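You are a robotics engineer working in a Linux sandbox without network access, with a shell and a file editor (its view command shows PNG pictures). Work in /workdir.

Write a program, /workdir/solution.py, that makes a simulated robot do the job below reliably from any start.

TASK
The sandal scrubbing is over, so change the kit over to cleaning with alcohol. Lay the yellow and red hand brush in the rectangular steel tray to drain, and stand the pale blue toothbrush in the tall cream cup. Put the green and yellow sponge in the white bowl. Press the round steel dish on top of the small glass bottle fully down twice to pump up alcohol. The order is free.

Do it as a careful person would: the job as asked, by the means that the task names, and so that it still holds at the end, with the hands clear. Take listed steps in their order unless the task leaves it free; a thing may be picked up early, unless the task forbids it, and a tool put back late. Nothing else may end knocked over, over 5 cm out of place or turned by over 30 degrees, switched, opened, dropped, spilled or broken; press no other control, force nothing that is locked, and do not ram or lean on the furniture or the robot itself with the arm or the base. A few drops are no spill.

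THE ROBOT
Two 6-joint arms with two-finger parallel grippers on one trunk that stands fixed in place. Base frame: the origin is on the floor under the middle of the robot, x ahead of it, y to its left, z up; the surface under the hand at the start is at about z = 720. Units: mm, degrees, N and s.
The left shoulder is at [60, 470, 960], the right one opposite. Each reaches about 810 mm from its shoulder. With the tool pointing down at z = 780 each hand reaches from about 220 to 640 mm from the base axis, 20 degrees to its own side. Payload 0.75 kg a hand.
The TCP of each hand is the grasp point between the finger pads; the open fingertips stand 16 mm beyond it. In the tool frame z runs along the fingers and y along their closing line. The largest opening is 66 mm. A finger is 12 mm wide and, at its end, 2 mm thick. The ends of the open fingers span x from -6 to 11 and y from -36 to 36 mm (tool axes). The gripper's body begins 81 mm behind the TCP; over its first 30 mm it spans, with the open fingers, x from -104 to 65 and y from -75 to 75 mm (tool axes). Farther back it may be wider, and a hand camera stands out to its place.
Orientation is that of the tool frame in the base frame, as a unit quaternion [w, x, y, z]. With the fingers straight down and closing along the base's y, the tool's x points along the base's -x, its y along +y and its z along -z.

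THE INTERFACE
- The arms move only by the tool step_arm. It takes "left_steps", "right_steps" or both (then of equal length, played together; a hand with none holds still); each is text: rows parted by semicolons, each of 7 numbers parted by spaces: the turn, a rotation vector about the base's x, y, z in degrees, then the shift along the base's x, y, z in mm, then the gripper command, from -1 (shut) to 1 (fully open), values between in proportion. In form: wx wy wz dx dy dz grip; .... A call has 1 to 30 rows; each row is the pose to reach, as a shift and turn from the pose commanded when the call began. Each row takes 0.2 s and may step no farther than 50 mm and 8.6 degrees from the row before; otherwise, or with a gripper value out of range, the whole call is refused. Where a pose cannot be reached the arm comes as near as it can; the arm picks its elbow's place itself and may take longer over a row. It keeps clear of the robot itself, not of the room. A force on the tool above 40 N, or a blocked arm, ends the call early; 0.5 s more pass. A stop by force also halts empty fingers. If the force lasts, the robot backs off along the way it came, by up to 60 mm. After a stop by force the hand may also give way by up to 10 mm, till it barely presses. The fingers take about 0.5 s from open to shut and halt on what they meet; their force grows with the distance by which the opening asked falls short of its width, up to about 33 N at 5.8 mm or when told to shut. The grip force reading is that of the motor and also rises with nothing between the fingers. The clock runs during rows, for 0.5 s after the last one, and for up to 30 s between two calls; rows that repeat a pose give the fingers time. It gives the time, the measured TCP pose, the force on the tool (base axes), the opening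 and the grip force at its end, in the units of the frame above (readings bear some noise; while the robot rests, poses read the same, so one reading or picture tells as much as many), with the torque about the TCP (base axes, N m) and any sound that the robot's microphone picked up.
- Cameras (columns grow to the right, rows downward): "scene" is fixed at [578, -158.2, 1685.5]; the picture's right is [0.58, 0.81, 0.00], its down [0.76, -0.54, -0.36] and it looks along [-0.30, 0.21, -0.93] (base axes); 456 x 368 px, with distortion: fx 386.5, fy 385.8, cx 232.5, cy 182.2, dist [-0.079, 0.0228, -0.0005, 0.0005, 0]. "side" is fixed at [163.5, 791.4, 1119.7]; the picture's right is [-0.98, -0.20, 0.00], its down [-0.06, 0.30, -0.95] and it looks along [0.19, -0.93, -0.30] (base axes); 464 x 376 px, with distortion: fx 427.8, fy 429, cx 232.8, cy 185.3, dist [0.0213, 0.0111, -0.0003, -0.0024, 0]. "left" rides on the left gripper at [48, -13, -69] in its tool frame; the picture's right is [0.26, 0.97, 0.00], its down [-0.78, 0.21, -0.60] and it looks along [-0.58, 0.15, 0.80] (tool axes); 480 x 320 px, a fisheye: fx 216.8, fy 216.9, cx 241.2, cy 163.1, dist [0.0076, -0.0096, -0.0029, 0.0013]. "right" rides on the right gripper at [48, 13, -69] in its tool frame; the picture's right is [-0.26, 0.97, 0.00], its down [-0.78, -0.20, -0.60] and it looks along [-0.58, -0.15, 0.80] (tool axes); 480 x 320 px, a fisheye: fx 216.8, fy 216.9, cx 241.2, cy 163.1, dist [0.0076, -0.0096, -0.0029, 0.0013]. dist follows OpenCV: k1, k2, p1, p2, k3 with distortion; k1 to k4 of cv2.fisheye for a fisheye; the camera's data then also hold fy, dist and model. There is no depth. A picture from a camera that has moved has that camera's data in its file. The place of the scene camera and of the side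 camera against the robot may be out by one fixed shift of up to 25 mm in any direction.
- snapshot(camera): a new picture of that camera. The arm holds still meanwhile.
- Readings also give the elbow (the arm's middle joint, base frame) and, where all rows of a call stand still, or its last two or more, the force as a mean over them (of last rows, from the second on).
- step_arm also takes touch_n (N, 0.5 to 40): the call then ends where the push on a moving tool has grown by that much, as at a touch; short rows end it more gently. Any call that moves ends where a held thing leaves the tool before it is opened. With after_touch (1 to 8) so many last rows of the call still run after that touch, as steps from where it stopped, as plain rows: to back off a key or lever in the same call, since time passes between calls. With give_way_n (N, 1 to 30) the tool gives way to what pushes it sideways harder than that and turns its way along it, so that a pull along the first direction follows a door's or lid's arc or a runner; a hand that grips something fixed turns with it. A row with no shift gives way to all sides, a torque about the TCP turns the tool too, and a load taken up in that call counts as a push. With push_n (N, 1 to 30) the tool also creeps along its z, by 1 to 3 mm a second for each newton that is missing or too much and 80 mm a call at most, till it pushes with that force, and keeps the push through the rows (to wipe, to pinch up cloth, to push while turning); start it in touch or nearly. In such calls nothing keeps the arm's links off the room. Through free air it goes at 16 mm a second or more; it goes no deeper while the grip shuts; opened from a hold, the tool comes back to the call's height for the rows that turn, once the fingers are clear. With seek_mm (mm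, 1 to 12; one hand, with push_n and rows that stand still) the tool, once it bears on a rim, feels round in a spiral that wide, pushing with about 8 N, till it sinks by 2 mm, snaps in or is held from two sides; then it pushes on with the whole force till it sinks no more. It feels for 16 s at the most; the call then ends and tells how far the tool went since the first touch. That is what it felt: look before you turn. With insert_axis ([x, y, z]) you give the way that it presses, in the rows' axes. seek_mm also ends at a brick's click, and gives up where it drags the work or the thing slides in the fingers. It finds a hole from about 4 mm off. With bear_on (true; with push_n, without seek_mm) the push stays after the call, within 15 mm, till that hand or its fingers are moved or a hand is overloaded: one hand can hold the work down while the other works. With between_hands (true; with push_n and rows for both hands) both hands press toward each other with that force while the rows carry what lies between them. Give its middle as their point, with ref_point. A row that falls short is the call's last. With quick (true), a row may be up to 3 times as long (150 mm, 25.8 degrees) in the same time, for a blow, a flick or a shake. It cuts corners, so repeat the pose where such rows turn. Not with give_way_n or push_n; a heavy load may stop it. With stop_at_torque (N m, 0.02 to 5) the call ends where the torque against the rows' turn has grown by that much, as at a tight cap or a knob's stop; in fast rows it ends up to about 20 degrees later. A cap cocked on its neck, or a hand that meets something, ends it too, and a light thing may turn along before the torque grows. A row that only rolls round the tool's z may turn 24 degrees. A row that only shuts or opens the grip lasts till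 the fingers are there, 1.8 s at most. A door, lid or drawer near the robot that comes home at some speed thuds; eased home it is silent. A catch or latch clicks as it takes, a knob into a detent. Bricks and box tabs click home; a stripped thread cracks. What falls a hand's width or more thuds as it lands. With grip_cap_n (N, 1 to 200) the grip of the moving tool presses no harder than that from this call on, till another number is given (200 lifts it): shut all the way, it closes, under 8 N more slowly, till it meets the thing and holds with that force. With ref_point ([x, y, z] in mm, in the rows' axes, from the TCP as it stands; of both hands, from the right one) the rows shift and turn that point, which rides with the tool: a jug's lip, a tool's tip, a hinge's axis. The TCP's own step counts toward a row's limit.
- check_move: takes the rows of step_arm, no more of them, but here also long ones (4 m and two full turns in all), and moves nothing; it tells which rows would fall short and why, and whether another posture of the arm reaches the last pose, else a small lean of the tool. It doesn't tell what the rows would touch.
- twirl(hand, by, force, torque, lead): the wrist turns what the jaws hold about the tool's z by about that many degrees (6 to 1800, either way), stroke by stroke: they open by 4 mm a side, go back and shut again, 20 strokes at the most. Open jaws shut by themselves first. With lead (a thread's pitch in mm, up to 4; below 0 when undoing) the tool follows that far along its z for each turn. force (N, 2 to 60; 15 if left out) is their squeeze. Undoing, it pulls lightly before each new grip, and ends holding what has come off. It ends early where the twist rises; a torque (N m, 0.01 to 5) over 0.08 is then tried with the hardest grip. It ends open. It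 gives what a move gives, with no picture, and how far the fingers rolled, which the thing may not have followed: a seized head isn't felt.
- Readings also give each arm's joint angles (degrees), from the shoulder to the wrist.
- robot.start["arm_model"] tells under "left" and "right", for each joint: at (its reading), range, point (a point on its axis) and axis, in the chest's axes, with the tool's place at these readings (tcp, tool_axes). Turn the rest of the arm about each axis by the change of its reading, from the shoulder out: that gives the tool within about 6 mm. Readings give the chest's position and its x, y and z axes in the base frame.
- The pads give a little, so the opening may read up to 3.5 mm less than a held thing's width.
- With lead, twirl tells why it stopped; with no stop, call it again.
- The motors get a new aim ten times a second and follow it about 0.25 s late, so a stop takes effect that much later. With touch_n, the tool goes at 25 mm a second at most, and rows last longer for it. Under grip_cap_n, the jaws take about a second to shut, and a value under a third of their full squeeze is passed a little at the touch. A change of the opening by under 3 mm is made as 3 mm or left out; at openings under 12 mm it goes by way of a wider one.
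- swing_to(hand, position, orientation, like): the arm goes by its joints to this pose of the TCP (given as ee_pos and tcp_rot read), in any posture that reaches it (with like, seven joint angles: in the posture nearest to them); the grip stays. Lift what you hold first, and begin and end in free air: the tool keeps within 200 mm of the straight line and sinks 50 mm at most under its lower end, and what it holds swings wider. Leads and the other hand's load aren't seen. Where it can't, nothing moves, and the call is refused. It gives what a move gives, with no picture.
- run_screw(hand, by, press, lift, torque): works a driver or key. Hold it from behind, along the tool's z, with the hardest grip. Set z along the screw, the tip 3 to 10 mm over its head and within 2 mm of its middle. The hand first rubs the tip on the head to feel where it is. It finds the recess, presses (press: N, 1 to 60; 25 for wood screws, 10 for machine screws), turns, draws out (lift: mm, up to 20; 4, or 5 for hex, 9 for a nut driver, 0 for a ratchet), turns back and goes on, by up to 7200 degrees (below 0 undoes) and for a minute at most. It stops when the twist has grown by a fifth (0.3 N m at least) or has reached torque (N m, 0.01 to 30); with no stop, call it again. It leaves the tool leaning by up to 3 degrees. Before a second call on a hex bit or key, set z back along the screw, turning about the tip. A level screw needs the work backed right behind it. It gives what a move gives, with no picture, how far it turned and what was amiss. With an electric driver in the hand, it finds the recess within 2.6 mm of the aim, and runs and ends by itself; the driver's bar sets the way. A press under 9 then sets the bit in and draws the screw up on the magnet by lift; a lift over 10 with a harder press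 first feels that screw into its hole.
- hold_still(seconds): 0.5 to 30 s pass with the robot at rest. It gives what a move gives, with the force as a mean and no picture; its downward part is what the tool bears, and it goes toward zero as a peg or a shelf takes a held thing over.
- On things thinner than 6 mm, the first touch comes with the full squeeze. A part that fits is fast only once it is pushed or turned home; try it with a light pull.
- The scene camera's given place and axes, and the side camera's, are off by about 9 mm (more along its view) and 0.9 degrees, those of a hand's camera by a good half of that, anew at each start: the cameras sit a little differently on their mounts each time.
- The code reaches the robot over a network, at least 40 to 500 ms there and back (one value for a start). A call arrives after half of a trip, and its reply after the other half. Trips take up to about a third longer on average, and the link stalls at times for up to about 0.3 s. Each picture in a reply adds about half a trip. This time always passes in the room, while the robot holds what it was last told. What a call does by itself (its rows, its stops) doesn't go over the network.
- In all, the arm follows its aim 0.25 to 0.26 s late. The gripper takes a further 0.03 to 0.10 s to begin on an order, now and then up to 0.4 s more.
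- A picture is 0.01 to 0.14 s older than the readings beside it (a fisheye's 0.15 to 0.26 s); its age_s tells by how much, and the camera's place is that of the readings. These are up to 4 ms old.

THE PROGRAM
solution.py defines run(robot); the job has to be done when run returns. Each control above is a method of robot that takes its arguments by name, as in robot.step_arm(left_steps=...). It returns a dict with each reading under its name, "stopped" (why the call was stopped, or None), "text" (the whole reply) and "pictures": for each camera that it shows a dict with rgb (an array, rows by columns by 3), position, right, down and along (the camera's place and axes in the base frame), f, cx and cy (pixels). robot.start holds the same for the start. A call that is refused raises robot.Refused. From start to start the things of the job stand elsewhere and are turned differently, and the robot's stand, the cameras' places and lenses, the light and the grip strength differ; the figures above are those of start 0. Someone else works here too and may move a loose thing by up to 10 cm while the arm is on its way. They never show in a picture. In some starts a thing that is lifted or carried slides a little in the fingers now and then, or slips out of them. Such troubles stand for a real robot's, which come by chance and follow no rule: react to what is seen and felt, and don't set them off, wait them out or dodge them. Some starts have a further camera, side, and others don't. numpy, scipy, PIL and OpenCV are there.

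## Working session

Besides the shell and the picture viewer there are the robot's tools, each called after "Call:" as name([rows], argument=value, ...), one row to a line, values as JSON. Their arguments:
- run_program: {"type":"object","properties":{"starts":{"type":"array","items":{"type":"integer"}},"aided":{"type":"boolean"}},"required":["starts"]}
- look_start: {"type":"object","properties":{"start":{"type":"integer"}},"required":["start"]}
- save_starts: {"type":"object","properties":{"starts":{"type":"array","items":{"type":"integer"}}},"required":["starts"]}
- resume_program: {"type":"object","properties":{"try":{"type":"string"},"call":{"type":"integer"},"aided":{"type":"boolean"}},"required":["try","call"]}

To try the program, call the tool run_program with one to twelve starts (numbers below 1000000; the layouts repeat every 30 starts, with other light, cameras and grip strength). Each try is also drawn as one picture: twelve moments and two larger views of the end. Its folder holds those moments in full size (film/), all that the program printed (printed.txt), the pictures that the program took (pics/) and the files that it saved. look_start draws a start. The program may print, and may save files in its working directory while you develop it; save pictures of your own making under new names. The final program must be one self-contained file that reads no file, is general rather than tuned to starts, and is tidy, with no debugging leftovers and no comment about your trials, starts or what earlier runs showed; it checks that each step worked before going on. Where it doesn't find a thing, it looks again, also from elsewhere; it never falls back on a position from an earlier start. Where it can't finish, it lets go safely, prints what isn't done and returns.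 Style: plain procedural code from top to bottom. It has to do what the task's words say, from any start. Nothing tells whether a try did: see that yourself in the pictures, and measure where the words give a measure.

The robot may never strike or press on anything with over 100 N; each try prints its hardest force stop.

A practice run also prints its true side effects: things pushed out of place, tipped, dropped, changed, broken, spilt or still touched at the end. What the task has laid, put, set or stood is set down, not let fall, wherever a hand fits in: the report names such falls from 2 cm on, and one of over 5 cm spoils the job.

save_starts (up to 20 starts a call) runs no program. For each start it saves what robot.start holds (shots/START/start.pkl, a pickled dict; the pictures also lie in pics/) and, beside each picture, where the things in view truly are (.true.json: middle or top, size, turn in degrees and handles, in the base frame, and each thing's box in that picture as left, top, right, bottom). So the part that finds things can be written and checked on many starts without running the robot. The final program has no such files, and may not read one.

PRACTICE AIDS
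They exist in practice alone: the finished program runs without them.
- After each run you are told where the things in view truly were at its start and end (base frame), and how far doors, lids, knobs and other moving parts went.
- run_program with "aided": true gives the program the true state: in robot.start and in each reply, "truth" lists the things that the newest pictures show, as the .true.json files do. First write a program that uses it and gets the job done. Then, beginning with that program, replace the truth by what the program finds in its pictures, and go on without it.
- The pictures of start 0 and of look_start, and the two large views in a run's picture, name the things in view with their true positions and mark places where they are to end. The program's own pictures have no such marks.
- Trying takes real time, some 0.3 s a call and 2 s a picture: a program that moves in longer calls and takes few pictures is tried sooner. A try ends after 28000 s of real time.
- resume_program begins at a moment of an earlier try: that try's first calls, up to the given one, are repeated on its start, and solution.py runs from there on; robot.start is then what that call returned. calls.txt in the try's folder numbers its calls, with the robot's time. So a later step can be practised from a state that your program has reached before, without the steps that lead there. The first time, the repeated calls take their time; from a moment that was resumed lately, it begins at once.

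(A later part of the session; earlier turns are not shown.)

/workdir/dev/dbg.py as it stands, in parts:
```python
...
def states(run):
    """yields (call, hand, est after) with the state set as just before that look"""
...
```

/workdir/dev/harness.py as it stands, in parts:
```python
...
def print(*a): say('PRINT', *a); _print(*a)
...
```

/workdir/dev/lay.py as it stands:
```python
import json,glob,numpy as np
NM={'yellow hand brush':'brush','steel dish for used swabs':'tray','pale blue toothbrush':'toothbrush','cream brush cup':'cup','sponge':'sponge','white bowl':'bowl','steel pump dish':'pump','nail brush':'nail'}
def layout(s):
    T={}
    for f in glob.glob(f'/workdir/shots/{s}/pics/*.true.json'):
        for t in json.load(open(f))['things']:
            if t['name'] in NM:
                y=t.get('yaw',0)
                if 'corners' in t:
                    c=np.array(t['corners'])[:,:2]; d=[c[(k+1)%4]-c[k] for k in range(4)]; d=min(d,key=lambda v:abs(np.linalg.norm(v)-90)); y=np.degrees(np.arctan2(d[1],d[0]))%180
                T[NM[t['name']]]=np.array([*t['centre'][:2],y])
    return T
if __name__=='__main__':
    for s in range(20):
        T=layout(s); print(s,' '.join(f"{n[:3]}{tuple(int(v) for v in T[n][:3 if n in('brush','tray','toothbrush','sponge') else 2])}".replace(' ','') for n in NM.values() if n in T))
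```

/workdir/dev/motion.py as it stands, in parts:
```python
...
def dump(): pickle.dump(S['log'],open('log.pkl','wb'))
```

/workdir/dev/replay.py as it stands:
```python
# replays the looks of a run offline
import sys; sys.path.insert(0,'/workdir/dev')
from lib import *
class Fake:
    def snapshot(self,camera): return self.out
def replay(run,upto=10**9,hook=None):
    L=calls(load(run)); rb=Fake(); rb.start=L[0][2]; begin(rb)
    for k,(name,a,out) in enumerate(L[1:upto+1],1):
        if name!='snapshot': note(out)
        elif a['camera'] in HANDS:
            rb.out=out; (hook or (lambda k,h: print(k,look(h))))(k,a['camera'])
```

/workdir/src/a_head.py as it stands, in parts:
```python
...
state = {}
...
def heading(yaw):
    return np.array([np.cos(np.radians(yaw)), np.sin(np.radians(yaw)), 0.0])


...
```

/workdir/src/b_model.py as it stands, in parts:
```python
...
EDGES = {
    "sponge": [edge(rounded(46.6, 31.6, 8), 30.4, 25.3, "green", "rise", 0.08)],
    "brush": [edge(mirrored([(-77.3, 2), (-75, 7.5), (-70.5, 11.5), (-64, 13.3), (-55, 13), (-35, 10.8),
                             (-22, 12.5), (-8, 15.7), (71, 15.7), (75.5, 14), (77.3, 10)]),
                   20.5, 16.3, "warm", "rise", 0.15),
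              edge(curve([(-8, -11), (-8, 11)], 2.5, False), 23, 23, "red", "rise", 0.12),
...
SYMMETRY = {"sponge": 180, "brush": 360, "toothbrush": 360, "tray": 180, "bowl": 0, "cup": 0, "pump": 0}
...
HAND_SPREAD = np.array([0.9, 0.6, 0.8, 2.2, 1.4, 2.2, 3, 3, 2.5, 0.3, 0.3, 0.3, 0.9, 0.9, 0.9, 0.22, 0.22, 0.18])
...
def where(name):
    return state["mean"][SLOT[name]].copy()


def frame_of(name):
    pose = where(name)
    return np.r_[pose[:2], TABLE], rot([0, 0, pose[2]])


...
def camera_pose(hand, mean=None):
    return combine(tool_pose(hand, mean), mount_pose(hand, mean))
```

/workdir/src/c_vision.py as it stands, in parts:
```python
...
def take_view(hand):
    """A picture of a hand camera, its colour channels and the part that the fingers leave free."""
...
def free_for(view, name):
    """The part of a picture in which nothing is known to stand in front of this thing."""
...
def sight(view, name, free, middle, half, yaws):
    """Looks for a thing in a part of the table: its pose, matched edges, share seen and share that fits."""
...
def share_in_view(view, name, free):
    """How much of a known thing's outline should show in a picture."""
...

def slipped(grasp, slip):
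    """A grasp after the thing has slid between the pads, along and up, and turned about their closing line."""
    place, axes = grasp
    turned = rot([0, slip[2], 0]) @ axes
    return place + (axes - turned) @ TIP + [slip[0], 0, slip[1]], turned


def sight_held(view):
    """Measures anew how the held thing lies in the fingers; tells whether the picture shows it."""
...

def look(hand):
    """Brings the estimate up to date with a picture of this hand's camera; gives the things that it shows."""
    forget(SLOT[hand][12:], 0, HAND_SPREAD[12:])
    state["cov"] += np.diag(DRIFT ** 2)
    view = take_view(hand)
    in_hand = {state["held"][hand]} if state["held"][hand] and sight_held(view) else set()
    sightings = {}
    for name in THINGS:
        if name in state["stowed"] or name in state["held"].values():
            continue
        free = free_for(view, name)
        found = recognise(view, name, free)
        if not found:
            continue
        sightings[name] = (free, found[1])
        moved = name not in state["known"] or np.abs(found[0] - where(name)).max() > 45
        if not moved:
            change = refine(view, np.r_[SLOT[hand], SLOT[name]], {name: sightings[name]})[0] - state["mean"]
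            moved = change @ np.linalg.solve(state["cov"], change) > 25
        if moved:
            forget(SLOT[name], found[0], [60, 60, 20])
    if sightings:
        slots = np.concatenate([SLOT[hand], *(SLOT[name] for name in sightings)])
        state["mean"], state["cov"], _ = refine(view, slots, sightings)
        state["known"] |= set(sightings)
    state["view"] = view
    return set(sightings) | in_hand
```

View /workdir/view/a.png

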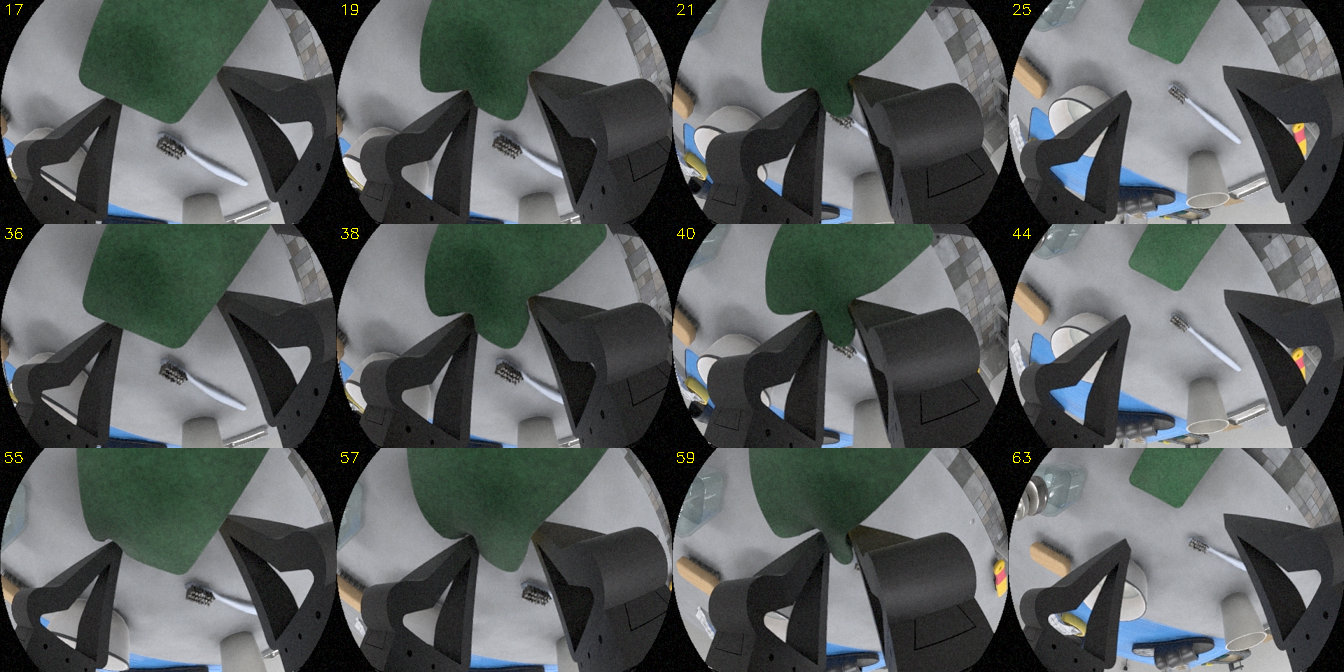

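```bash
cd /workdir && python3 - <<'E'
p='src/c_vision.py'; s=open(p).read()
old=s[s.index('def slipped(grasp'):s.index('def look(hand)')]
open('dev/held_old.py','w').write(old)
s=s.replace(old,'').replace('''    in_hand = {state["held"][hand]} if state["held"][hand] and sight_held(view) else set()
''','').replace('return set(sightings) | in_hand','return set(sightings)')
open(p,'w').write(s)
E
cat > dev/stat.py <<'E'
# fit statistics: at the true place, at a wrong place nearby, and of the wide search when it is wrong
import sys; sys.path.insert(0,'/workdir/dev')
from dbg import *
from lay import layout
names=sys.argv[1].split(','); rng=np.random.default_rng(0); R=[]
if 'norough' in sys.argv: EDGES['tray']=EDGES['tray'][:1]
for run in [a for a in sys.argv[2:] if 'start' in a]:
    T=layout(int(run.split('start')[1])%30)
    for k,h,e,out in states(run):
        keep=state['mean'],state['cov'],state['known']
        state['mean']=e['mean'].copy(); state['known']=set(e['known'])
        state['cov']=np.diag(np.r_[HAND_SPREAD*.4,HAND_SPREAD*.4,np.full(21,2.)]**2)
        v=take_view(h); lens=camera_pose(h)[0]
        for n in names:
            if n in state['stowed'] or n in state['held'].values() or np.linalg.norm(where(n)[:2]-T[n][:2])>15: continue
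            free=free_for(v,n); sh=share_in_view(v,n,free)
            if sh<0.15: continue
            turns=np.arange(-9,10,3) if SYMMETRY[n] else np.zeros(1)
            a=sight(v,n,free,where(n)[:2],(14,14),where(n)[2]+turns)
            b=sight(v,n,free,where(n)[:2]+rng.uniform(40,100)*heading(rng.uniform(0,360))[:2],(14,14),where(n)[2]+turns)
            c=sight(v,n,free,np.array([430.0,np.clip(lens[1],-200,200)]),(210,320),np.arange(0,SYMMETRY[n] or 1,4.0))
            R.append((run,k,n,np.linalg.norm(lens-frame_of(n)[0]),sh,*[x for s in (a,b,c) for x in (np.linalg.norm((s[0]-where(n))[:2]),s[2],s[3])]))
        state['mean'],state['cov'],state['known']=keep
pickle.dump(R,open(f'/tmp/stat_{sys.argv[1]}{"n"*("norough" in sys.argv)}.pkl','wb'))
np.set_printoptions(precision=2)
for n in names:
    X=np.array([r[3:] for r in R if r[2]==n]); print(n,len(X))
    for lo,hi in ((.15,.3),(.3,.6),(.6,1.1)):
        Y=X[(X[:,1]>lo)&(X[:,1]<=hi)]
        if len(Y): print('  share',lo,hi,len(Y),'true fit pct 0,5,20,50',np.percentile(Y[:,4],[0,5,20,50]),'err 50,95,100',np.percentile(Y[:,2],[50,95,100]))
    for lo,hi in ((.15,.3),(.3,.6),(.6,1.1)):
        Y=X[(X[:,6]>lo)&(X[:,6]<=hi)&(X[:,5]>12)]
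        if len(Y): print('  false near, share',lo,hi,len(Y),np.percentile(Y[:,7],[50,90,100]))
    Y=X[(X[:,8]>12)&(X[:,9]>.65)]; print('  false wide',len(Y),np.sort(Y[:,10])[-6:],' wide wrong though share>.7:',((X[:,8]>12)&(X[:,1]>.7)).sum(),'of',(X[:,1]>.7).sum())
E
R="009_start1 009_start2 009_start3 009_start4"
(python3 dev/stat.py tray $R; python3 dev/stat.py tray $R norough; python3 dev/stat.py toothbrush,brush $R) > /tmp/a.txt 2>&1 & python3 dev/stat.py pump,cup,bowl,sponge $R > /tmp/b.txt 2>&1; wait; cat /tmp/a.txt /tmp/b.txt
```

```text
tray 132
  share 0.15 0.3 17 true fit pct 0,5,20,50 [0.43 0.57 0.65 0.74] err 50,95,100 [ 1.99 17.08 20.69]
  share 0.3 0.6 36 true fit pct 0,5,20,50 [0.34 0.45 0.57 0.7 ] err 50,95,100 [ 1.57 12.52 17.61]
  share 0.6 1.1 79 true fit pct 0,5,20,50 [0.27 0.5  0.63 0.78] err 50,95,100 [ 1.09  9.51 13.32]
  false near, share 0.15 0.3 18 [0.32 0.75 0.86]
  false near, share 0.3 0.6 38 [0.24 0.47 0.67]
  false near, share 0.6 1.1 66 [0.22 0.44 0.53]
  false wide 10 [0.49 0.49 0.51 0.61 0.68 0.71]  wide wrong though share>.7: 7 of 63
tray 134
  share 0.15 0.3 16 true fit pct 0,5,20,50 [0.34 0.39 0.64 0.91] err 50,95,100 [ 2.27 15.81 16.5 ]
  share 0.3 0.6 39 true fit pct 0,5,20,50 [0.58 0.68 0.73 0.91] err 50,95,100 [ 1.6  12.41 18.25]
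  share 0.6 1.1 79 true fit pct 0,5,20,50 [0.26 0.45 0.76 0.91] err 50,95,100 [ 0.93 13.71 21.78]
  false near, share 0.15 0.3 17 [0.39 0.8  0.9 ]
  false near, share 0.3 0.6 45 [0.3  0.61 0.86]
  false near, share 0.6 1.1 59 [0.26 0.48 0.85]
  false wide 19 [0.6  0.6  0.64 0.67 0.73 0.79]  wide wrong though share>.7: 9 of 60
toothbrush 134
  share 0.15 0.3 15 true fit pct 0,5,20,50 [0.   0.   0.   0.83] err 50,95,100 [ 8.52 19.8  19.8 ]
  share 0.3 0.6 26 true fit pct 0,5,20,50 [0.   0.   0.05 0.86] err 50,95,100 [ 1.81 20.43 20.74]
  share 0.6 1.1 93 true fit pct 0,5,20,50 [0.   0.   0.   0.89] err 50,95,100 [ 2.49 19.8  21.72]
  false near, share 0.15 0.3 14 [0.   0.51 0.94]
  false near, share 0.3 0.6 31 [0.03 0.4  1.  ]
  false near, share 0.6 1.1 61 [0.09 0.46 0.92]
  false wide 50 [0.65 0.65 0.67 0.68 0.68 0.73]  wide wrong though share>.7: 39 of 83
brush 132
  share 0.15 0.3 17 true fit pct 0,5,20,50 [0. 0. 0. 0.] err 50,95,100 [19.8 19.8 19.8]
  share 0.3 0.6 24 true fit pct 0,5,20,50 [0. 0. 0. 0.] err 50,95,100 [19.8  19.8  19.94]
  share 0.6 1.1 91 true fit pct 0,5,20,50 [0.   0.   0.   0.04] err 50,95,100 [17.2  19.8  25.12]
  false near, share 0.15 0.3 22 [0. 0. 0.]
  false near, share 0.3 0.6 26 [0.   0.05 0.07]
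  false near, share 0.6 1.1 48 [0.   0.29 0.48]
  false wide 32 [0.95 0.95 0.97 0.97 0.97 0.99]  wide wrong though share>.7: 47 of 76
pump 78
  share 0.15 0.3 3 true fit pct 0,5,20,50 [0.6  0.62 0.69 0.83] err 50,95,100 [ 6.11 11.49 12.09]
  share 0.3 0.6 10 true fit pct 0,5,20,50 [0.43 0.44 0.55 0.78] err 50,95,100 [1.53 2.42 2.51]
  share 0.6 1.1 65 true fit pct 0,5,20,50 [0.22 0.49 0.58 0.64] err 50,95,100 [ 1.82  4.24 11.43]
  false near, share 0.15 0.3 1 [0.18 0.18 0.18]
  false near, share 0.3 0.6 10 [0.   0.29 0.3 ]
  false near, share 0.6 1.1 42 [0.09 0.2  0.42]
  false wide 8 [0.25 0.25 0.28 0.31 0.38 0.44]  wide wrong though share>.7: 2 of 60
cup 46
  share 0.15 0.3 8 true fit pct 0,5,20,50 [0.   0.31 0.93 1.  ] err 50,95,100 [ 1.11 10.46 15.23]
  share 0.3 0.6 14 true fit pct 0,5,20,50 [0.8  0.85 0.9  1.  ] err 50,95,100 [ 0.96  6.84 11.48]
  share 0.6 1.1 24 true fit pct 0,5,20,50 [0.83 0.87 0.96 1.  ] err 50,95,100 [0.94 2.3  3.31]
  false near, share 0.15 0.3 3 [0.23 0.34 0.36]
  false near, share 0.3 0.6 7 [0.15 0.2  0.27]
  false near, share 0.6 1.1 18 [0.1  0.19 0.31]
  false wide 1 [0.02]  wide wrong though share>.7: 0 of 19
bowl 116
  share 0.15 0.3 21 true fit pct 0,5,20,50 [0.41 0.53 0.71 0.86] err 50,95,100 [1.55 3.68 3.74]
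  share 0.3 0.6 33 true fit pct 0,5,20,50 [0.21 0.23 0.49 0.74] err 50,95,100 [1.04 4.91 5.49]
  share 0.6 1.1 62 true fit pct 0,5,20,50 [0.08 0.18 0.27 0.49] err 50,95,100 [ 2.16 15.62 20.92]
  false near, share 0.15 0.3 13 [0.1  0.23 0.36]
  false near, share 0.3 0.6 32 [0.1  0.15 0.23]
  false near, share 0.6 1.1 42 [0.06 0.12 0.18]
  false wide 4 [0.22 0.26 0.43 0.66]  wide wrong though share>.7: 13 of 50
sponge 119
  share 0.15 0.3 13 true fit pct 0,5,20,50 [0. 0. 0. 0.] err 50,95,100 [19.8 19.8 19.8]
  share 0.3 0.6 31 true fit pct 0,5,20,50 [0.   0.   0.   0.94] err 50,95,100 [ 0.85 19.8  19.8 ]
  share 0.6 1.1 75 true fit pct 0,5,20,50 [0.   0.   0.   0.98] err 50,95,100 [ 1.06 19.8  19.8 ]
  false near, share 0.15 0.3 13 [0.   0.   0.31]
  false near, share 0.3 0.6 37 [0.   0.19 0.61]
  false near, share 0.6 1.1 45 [0.   0.27 0.38]
  false wide 6 [0.23 0.24 0.32 0.34 0.45 0.45]  wide wrong though share>.7: 31 of 67
```

```bash
cd /workdir && ls -la . src dev runs | head -100 && cat src/a_head.py src/b_model.py
```

```text
.:
total 96
drwxr-xr-x  9 agent agent  4096 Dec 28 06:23 .
drwxr-xr-x 22 root  root   4096 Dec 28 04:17 ..
drwxr-xr-x  2 agent agent  4096 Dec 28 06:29 dev
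drwxr-xr-x  2 agent agent  4096 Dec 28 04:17 pics
drwxr-xr-x 30 agent agent  4096 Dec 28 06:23 runs
drwxr-xr-x 22 agent agent  4096 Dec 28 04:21 shots
-rw-r--r--  1 agent agent 57798 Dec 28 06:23 solution.py
drwxr-xr-x  2 agent agent  4096 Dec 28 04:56 src
drwxr-xr-x  3 agent agent  4096 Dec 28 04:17 start0
drwxr-xr-x  2 agent agent  4096 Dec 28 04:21 view

dev:
total 59168
drwxr-xr-x 2 agent agent     4096 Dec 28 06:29 .
drwxr-xr-x 9 agent agent     4096 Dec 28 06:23 ..
-rw-r--r-- 1 agent agent    27654 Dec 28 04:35 E.pkl
-rw-r--r-- 1 agent agent    93886 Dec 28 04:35 E2.pkl
-rwxr-xr-x 1 agent agent      253 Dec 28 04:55 build.sh
-rw-r--r-- 1 agent agent     1525 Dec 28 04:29 collect.py
-rw-r--r-- 1 agent agent      802 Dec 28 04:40 crops.py
-rw-r--r-- 1 agent agent     1569 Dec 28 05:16 ctl.py
-rw-r--r-- 1 agent agent      435 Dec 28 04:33 data.py
-rw-r--r-- 1 agent agent     1307 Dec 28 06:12 dbg.py
-rw-r--r-- 1 agent agent     2116 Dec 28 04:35 errm.py
-rw-r--r-- 1 agent agent      657 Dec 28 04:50 ex1r.py
-rw-r--r-- 1 agent agent      415 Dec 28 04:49 exp1.py
-rw-r--r-- 1 agent agent     1283 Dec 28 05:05 exp2.py
-rw-r--r-- 1 agent agent      549 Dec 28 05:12 exp3.py
-rw-r--r-- 1 agent agent     1107 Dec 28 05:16 exp4.py
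-rw-r--r-- 1 agent agent      401 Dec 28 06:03 exp5.py
-rw-r--r-- 1 agent agent     1280 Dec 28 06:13 exp6.py
-rw-r--r-- 1 agent agent     1493 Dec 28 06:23 exp7.py
-rw-r--r-- 1 agent agent     3719 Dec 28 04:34 fing.pkl
-rw-r--r-- 1 agent agent     3846 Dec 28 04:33 fing.py
-rw-r--r-- 1 agent agent      933 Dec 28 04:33 fric.py
-rw-r--r-- 1 agent agent      389 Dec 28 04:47 fric2.py
-rw-r--r-- 1 agent agent     1750 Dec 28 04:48 fric3.py
-rw-r--r-- 1 agent agent     1017 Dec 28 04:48 fric4.py
-rw-r--r-- 1 agent agent     1958 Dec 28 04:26 geo.py
-rw-r--r-- 1 agent agent     3187 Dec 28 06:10 harness.py
-rw-r--r-- 1 agent agent     1772 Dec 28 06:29 held_old.py
-rw-r--r-- 1 agent agent      965 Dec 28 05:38 lay.py
-rw-r--r-- 1 agent agent      680 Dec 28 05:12 lib.py
-rw-r--r-- 1 agent agent      596 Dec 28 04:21 mont.py
-rw-r--r-- 1 agent agent     3030 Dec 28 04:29 motion.py
-rw-r--r-- 1 agent agent      590 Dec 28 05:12 mv.py
-rw-r--r-- 1 agent agent     1091 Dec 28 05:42 plan.py
-rw-r--r-- 1 agent agent      798 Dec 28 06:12 pm.py
-rw-r--r-- 1 agent agent 60226566 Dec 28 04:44 pumpv.pkl
-rw-r--r-- 1 agent agent     1493 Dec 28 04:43 pumpv.py
-rw-r--r-- 1 agent agent      610 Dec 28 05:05 pv.py
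-rw-r--r-- 1 agent agent      467 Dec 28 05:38 replay.py
-rw-r--r-- 1 agent agent      157 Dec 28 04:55 says.py
-rw-r--r-- 1 agent agent     2353 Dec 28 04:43 scan.py
-rw-r--r-- 1 agent agent     1706 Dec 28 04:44 scan2.py
-rw-r--r-- 1 agent agent     3140 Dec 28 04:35 shape.py
-rw-r--r-- 1 agent agent     2324 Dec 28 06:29 stat.py
-rw-r--r-- 1 agent agent      713 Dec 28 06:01 tr.py
-rw-r--r-- 1 agent agent     5895 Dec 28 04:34 truefit.py
-rw-r--r-- 1 agent agent    21355 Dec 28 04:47 vt2_0.pkl
-rw-r--r-- 1 agent agent    16063 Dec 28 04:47 vt2_1.pkl
-rw-r--r-- 1 agent agent      528 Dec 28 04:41 vt2r.py
-rw-r--r-- 1 agent agent     1652 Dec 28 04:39 vtest1.py
-rw-r--r-- 1 agent agent     1245 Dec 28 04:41 vtest2.py
-rw-r--r-- 1 agent agent     1220 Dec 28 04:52 vtest3.py

runs:
total 120
drwxr-xr-x 30 agent agent 4096 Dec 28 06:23 .
drwxr-xr-x  9 agent agent 4096 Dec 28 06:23 ..
drwxr-xr-x  4 agent agent 4096 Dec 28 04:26 002_start0
drwxr-xr-x  4 agent agent 4096 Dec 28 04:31 003_start1
drwxr-xr-x  4 agent agent 4096 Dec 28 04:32 003_start10
drwxr-xr-x  4 agent agent 4096 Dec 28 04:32 003_start11
drwxr-xr-x  4 agent agent 4096 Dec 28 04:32 003_start2
drwxr-xr-x  4 agent agent 4096 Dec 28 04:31 003_start4
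drwxr-xr-x  4 agent agent 4096 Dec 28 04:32 003_start6
drwxr-xr-x  4 agent agent 4096 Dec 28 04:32 003_start7
drwxr-xr-x  4 agent agent 4096 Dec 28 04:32 003_start9
drwxr-xr-x  4 agent agent 4096 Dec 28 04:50 004_start0
drwxr-xr-x  4 agent agent 4096 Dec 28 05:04 005_start0
drwxr-xr-x  4 agent agent 4096 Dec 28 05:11 006_start0
drwxr-xr-x  4 agent agent 4096 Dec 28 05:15 007_start1
drwxr-xr-x  4 agent agent 4096 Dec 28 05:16 007_start2
drwxr-xr-x  4 agent agent 4096 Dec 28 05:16 007_start3
drwxr-xr-x  4 agent agent 4096 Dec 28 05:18 008_start0
drwxr-xr-x  4 agent agent 4096 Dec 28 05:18 008_start1
drwxr-xr-x  4 agent agent 4096 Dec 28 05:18 008_start3
drwxr-xr-x  4 agent agent 4096 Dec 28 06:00 009_start1
drwxr-xr-x  4 agent agent 4096 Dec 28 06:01 009_start2
drwxr-xr-x  4 agent agent 4096 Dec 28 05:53 009_start3
drwxr-xr-x  4 agent agent 4096 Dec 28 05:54 009_start4
drwxr-xr-x  4 agent agent 4096 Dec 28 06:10 010_start2
drwxr-xr-x  4 agent agent 4096 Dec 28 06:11 011_start2
drwxr-xr-x  4 agent agent 4096 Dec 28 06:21 012_start1
drwxr-xr-x  4 agent agent 4096 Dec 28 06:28 013_start1
drwxr-xr-x  4 agent agent 4096 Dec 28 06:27 013_start2
drwxr-xr-x  4 agent agent 4096 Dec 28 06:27 013_start4
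"""Puts the hand brush, the toothbrush and the sponge away and pumps the alcohol bottle twice.

The hand cameras find the things by their outlines. The same fits calibrate the arms'
joint readings, so that things and fingertips are known in one frame. Units: mm, degrees, N.
"""
from itertools import product

import cv2
import numpy as np
from scipy.ndimage import map_coordinates
from scipy.spatial.transform import Rotation

TABLE = 720.0
UP = np.array([0.0, 0.0, 1.0])
HANDS = ("left", "right")
OTHER = {"left": "right", "right": "left"}
SIDE = {"left": -1.0, "right": 1.0}

state = {}


class Trouble(Exception):
    """A step did not work; the text says why."""


def rot(vector):
    return cv2.Rodrigues(np.radians(np.asarray(vector, float)))[0]


def rotvec(matrix):
    return np.degrees(Rotation.from_matrix(matrix).as_rotvec())


def unit(vector):
    return vector / np.linalg.norm(vector, axis=-1, keepdims=True)


def heading(yaw):
    return np.array([np.cos(np.radians(yaw)), np.sin(np.radians(yaw)), 0.0])


def combine(frame, pose):
    """A pose (place, axes) that is given within a frame, as seen from outside it."""
    return frame[0] + frame[1] @ pose[0], frame[1] @ pose[1]


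def invert(pose):
    return -pose[0] @ pose[1], pose[1].T


# ---------------------------------------------------------------- arm geometry

SHOULDER = {"left": np.array([60.0, 470.0, 960.0]), "right": np.array([60.0, -470.0, 960.0])}
UPPER_ARM, FOREARM, HAND_LENGTH, ARM_BEND = 305.9, 300.0, 200.0, 11.31
LIMITS = np.array([[-120, 120], [-60, 68], [18, 165], [-150, 150], [14, 122], [-170, 170]], float)
WRIST_TO_TOOL = np.array([[0.0, 0.0, 1.0], [0.0, 1.0, 0.0], [-1.0, 0.0, 0.0]])
DOWN = np.diag([-1.0, 1.0, -1.0])
TIP = np.array([4.0, 0.0, 16.0])


def forward(hand, q):
    """Place and axes of the tool at these joint angles."""
    side = SIDE[hand]
    waist = rot([0, 0, side * q[0]])
    elbow = SHOULDER[hand] + waist @ rot([0, q[1] + ARM_BEND, 0]) @ (UP * UPPER_ARM)
    forearm = waist @ rot([0, q[1] + q[2] - 90, 0])
    axes = (forearm @ rot([side * q[3], 0, 0]) @ rot([0, q[4], 0]) @ rot([side * q[5], 0, 0])
            @ WRIST_TO_TOOL)
    return elbow + forearm[:, 0] * FOREARM + axes[:, 2] * HAND_LENGTH, axes


def inverse(hand, place, axes):
    """Joint angles for a tool pose; the arm is stretched toward a pose that is too far."""
    side = SIDE[hand]
    wrist = place - axes[:, 2] * HAND_LENGTH - SHOULDER[hand]
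    span = np.clip(np.linalg.norm(wrist), 50.0, UPPER_ARM + FOREARM - 0.5)
    waist = np.degrees(np.arctan2(wrist[1], wrist[0]))
    rise = np.arctan2(wrist[2], np.hypot(wrist[0], wrist[1]))
    upper = np.arccos((UPPER_ARM ** 2 + span ** 2 - FOREARM ** 2) / (2 * UPPER_ARM * span))
    lower = np.arccos((FOREARM ** 2 + span ** 2 - UPPER_ARM ** 2) / (2 * FOREARM * span))
    shoulder = 90 - np.degrees(rise + upper) - ARM_BEND
    pitch = np.degrees(lower - rise)
    m = (rot([0, 0, waist]) @ rot([0, pitch, 0])).T @ axes @ WRIST_TO_TOOL.T
    return np.array([side * waist, shoulder, pitch + 90 - shoulder,
                     side * np.degrees(np.arctan2(m[1, 0], -m[2, 0])),
                     np.degrees(np.arccos(np.clip(m[0, 0], -1, 1))),
                     side * np.degrees(np.arctan2(m[0, 1], m[0, 2]))])


# ---------------------------------------------------------------- what the things look like

def curve(corners, step, closed=True):
    """Evenly spaced points on a counter-clockwise polyline, with their outward normals."""
    corners = np.array([*corners, corners[0]] if closed else corners, float)
    along = np.r_[0, np.cumsum(np.linalg.norm(np.diff(corners, axis=0), axis=1))]
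    count = round(along[-1] / step)
    at = (np.arange(count) + 0.5) * along[-1] / count
    points, ahead, behind = (np.c_[np.interp(at + d, along, corners[:, 0]), np.interp(at + d, along, corners[:, 1])]
                             for d in (0, 1, -1))
    return points, unit(ahead - behind) @ [[0, -1], [1, 0]]


def rounded(half_length, half_width, radius, step=5.0):
    corners = [np.array([sx * (half_length - radius), sy * (half_width - radius)]) + radius * heading(90 * k + a)[:2]
               for k, (sx, sy) in enumerate([(1, 1), (-1, 1), (-1, -1), (1, -1)]) for a in range(0, 91, 5)]
    return curve(corners, step)


def ring(radius, step=5.0):
    return rounded(radius, radius, radius, step)


def mirrored(profile, step=5.0, closed=True):
    """Outline from half widths along the length, running from the +x end round to it."""
    return curve([(x, w) for x, w in profile[::-1]] + [(x, -w) for x, w in profile], step, closed)


def edge(outline, far, near, channel, kind, least, slants=(-9.0, 9.0)):
    """An outline: its heights where it faces away from and toward the camera, how it shows,
    and between which slants of the line of sight the thing itself does not hide it."""
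    return dict(points=outline[0], normals=outline[1], far=TABLE + far, near=TABLE + near,
                channel=channel, kind=kind, least=least, slants=slants)


EDGES = {
    "sponge": [edge(rounded(46.6, 31.6, 8), 30.4, 25.3, "green", "rise", 0.08)],
    "brush": [edge(mirrored([(-77.3, 2), (-75, 7.5), (-70.5, 11.5), (-64, 13.3), (-55, 13), (-35, 10.8),
                             (-22, 12.5), (-8, 15.7), (71, 15.7), (75.5, 14), (77.3, 10)]),
                   20.5, 16.3, "warm", "rise", 0.15),
              edge(curve([(-8, -11), (-8, 11)], 2.5, False), 23, 23, "red", "rise", 0.12),
              edge(curve([(-55.5, 9), (-55.5, -9)], 2.5, False), 23, 23, "red", "rise", 0.12)],
    "toothbrush": [edge(mirrored([(-88.3, 1), (-86.5, 3.3), (-82, 4.7), (-60, 5.3), (-35, 5.9), (-10, 5.6),
                                  (10, 4.7), (30, 3.2), (45, 2.5), (52, 2.8)], 5.0, False),
                        5.5, 4.4, "blue", "rise", 0.05),
                   edge(rounded(13.5, 5, 1, 4.0) + np.array([[[74.5, 0]], [[0, 0]]]), 13, 7, "light", "fall", 0.08)],
    "tray": [edge(rounded(63.1, 43.1, 12), 17, 18.5, "light", "fall", 0.12),
             edge(rounded(56, 36, 7, 8.0), 8, 8, "light", "rise", 0.12, (-9, 0.4))],
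    "bowl": [edge(ring(54.8, 8.0), 59.4, 57.4, "light", "valley", 0.025),
             edge(ring(53.4, 8.0), 59, 59, "light", "rise", 0.12, (-9, 0.25)),
             edge(ring(45.3, 8.0), 17.5, 17.5, "teal", "rise", 0.015, (-9, 0.1))],
    "cup": [edge(ring(37.0, 4.0), 94.2, 94.2, "light", "ridge", 0.035)],
    "pump": [edge(ring(7.2, 2.5), 96, 96, "light", "fall", 0.06),
             edge(ring(16.3, 3.0), 99.5, 99.5, "light", "any", 0.06, (-9, 0.05)),
             edge(ring(19.0, 3.0), 79, 79, "light", "rise", 0.15, (0, 9)),
             edge(ring(21.6, 3.0), 68, 68, "teal", "fall", 0.018, (-0.05, 9))],
}
SYMMETRY = {"sponge": 180, "brush": 360, "toothbrush": 360, "tray": 180, "bowl": 0, "cup": 0, "pump": 0}
THINGS = tuple(EDGES)
GOAL = {"brush": "tray", "sponge": "bowl", "toothbrush": "cup"}
GOOD_FIT = {**dict.fromkeys(THINGS, 0.7), "pump": 0.55}
SIGHT = {**dict.fromkeys(THINGS, 520), "pump": 430}

# Half length, half width, corner radius and height of the room that each thing takes up.
BULK = {"sponge": (47, 32, 8, 32), "brush": (78, 16, 8, 24), "toothbrush": (89, 6, 4, 15),
        "tray": (65, 45, 14, 18), "bowl": (55, 55, 55, 59), "cup": (38, 38, 38, 95),
        "pump": (33, 33, 33, 101)}
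WIDTHS = {"brush": (12, 40), "sponge": (8, 62), "toothbrush": (2, 16)}  # finger openings that tell of a hold

# Silhouette of the finger near the hand camera and of the far one: x, outward from the pad, z.
FINGER_EDGES = np.array([[[15.85, 11.58, -15], [10.28, -0.75, 13.31], [-1.56, -0.09, 16.44], [-5.53, 0.09, -20]],
                         [[15.68, 11.55, -15], [9.09, -0.08, 15.54], [-1.06, -0.02, 15.71], [-8.76, 0.02, -20]]])
# Cuts through a finger: z, x from and to, outward from the pad from and to.
FINGER_CUTS = np.array([[16, -2, 10, 0, 2], [-15, -10, 17, 0, 13], [-42, -22, 24, 1, 24],
                        [-50, -25, 33, 2, 27], [-58, -25, 33, 3, 28], [-66, -22, 24, 6, 27],
                        [-81, -20, 22, 8, 27]], float)


# ---------------------------------------------------------------- the estimate

# For each hand: errors of its six joint readings, of its base's place and of its camera's aim,
# and a passing error of the tool's pose. For each thing: x, y and yaw.
HAND_SPREAD = np.array([0.9, 0.6, 0.8, 2.2, 1.4, 2.2, 3, 3, 2.5, 0.3, 0.3, 0.3, 0.9, 0.9, 0.9, 0.22, 0.22, 0.18])
DRIFT = np.r_[0.02 * HAND_SPREAD, 0.02 * HAND_SPREAD, np.full(3 * len(THINGS), 0.1)]
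SLOT = {hand: 18 * k + np.arange(18) for k, hand in enumerate(HANDS)}
SLOT.update({name: 36 + 3 * k + np.arange(3) for k, name in enumerate(THINGS)})


def begin(robot):
    spread = np.r_[HAND_SPREAD, HAND_SPREAD, np.full(3 * len(THINGS), 100.0)]
    state.update(robot=robot, mean=np.zeros(len(spread)), cov=np.diag(spread ** 2), known=set(), stowed=set(),
                 hints={}, mount={}, outlines={hand: [] for hand in HANDS}, white={}, grasp={}, strokes=0,
                 held=dict.fromkeys(HANDS), opening=dict.fromkeys(HANDS, 66.0))
    note(robot.start)


def note(reading):
    """Keeps the newest readings, and the joint angles that go with their tool poses."""
    state.update(reading=reading, joints={})
    for hand in HANDS:
        axes = Rotation.from_quat(np.roll(reading[hand + "_tcp_rot"], -1)).as_matrix()
        state["joints"][hand] = inverse(hand, np.array(reading[hand + "_ee_pos"], float), axes)


def forget(slots, values, spread):
    """Starts these entries of the estimate afresh."""
    state["mean"][slots] = values
    state["cov"][slots, :] = 0
    state["cov"][:, slots] = 0
    state["cov"][slots, slots] = np.square(spread)


def where(name):
    return state["mean"][SLOT[name]].copy()


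def frame_of(name):
    pose = where(name)
    return np.r_[pose[:2], TABLE], rot([0, 0, pose[2]])


def joints(hand):
    return state["joints"][hand].copy()


def width(hand):
    return float(state["reading"][hand + "_width"])


def tool_pose(hand, mean=None):
    """Where the tool truly is, as far as the estimate tells."""
    error = (state["mean"] if mean is None else mean)[SLOT[hand]]
    place, axes = forward(hand, joints(hand) + error[:6])
    return place + error[6:9] + error[12:15], rot(error[15:18]) @ axes


def joints_for(hand, place, axes):
    """The joint readings at which the tool truly has this pose."""
    error = state["mean"][SLOT[hand]]
    return inverse(hand, place - error[6:9] - error[12:15], rot(-error[15:18]) @ axes) - error[:6]


def reachable(hand, place, axes, margin=0.0):
    q = joints_for(hand, place, axes)
    return bool(np.all(q > LIMITS[:, 0] + margin) and np.all(q < LIMITS[:, 1] - margin))


def mount_pose(hand, mean=None):
    """The hand camera in the tool's frame."""
    place, axes = state["mount"][hand]
    turn = rot((state["mean"] if mean is None else mean)[SLOT[hand][9:12]])
    return TIP + turn @ (place - TIP), turn @ axes


def camera_pose(hand, mean=None):
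    return combine(tool_pose(hand, mean), mount_pose(hand, mean))
```

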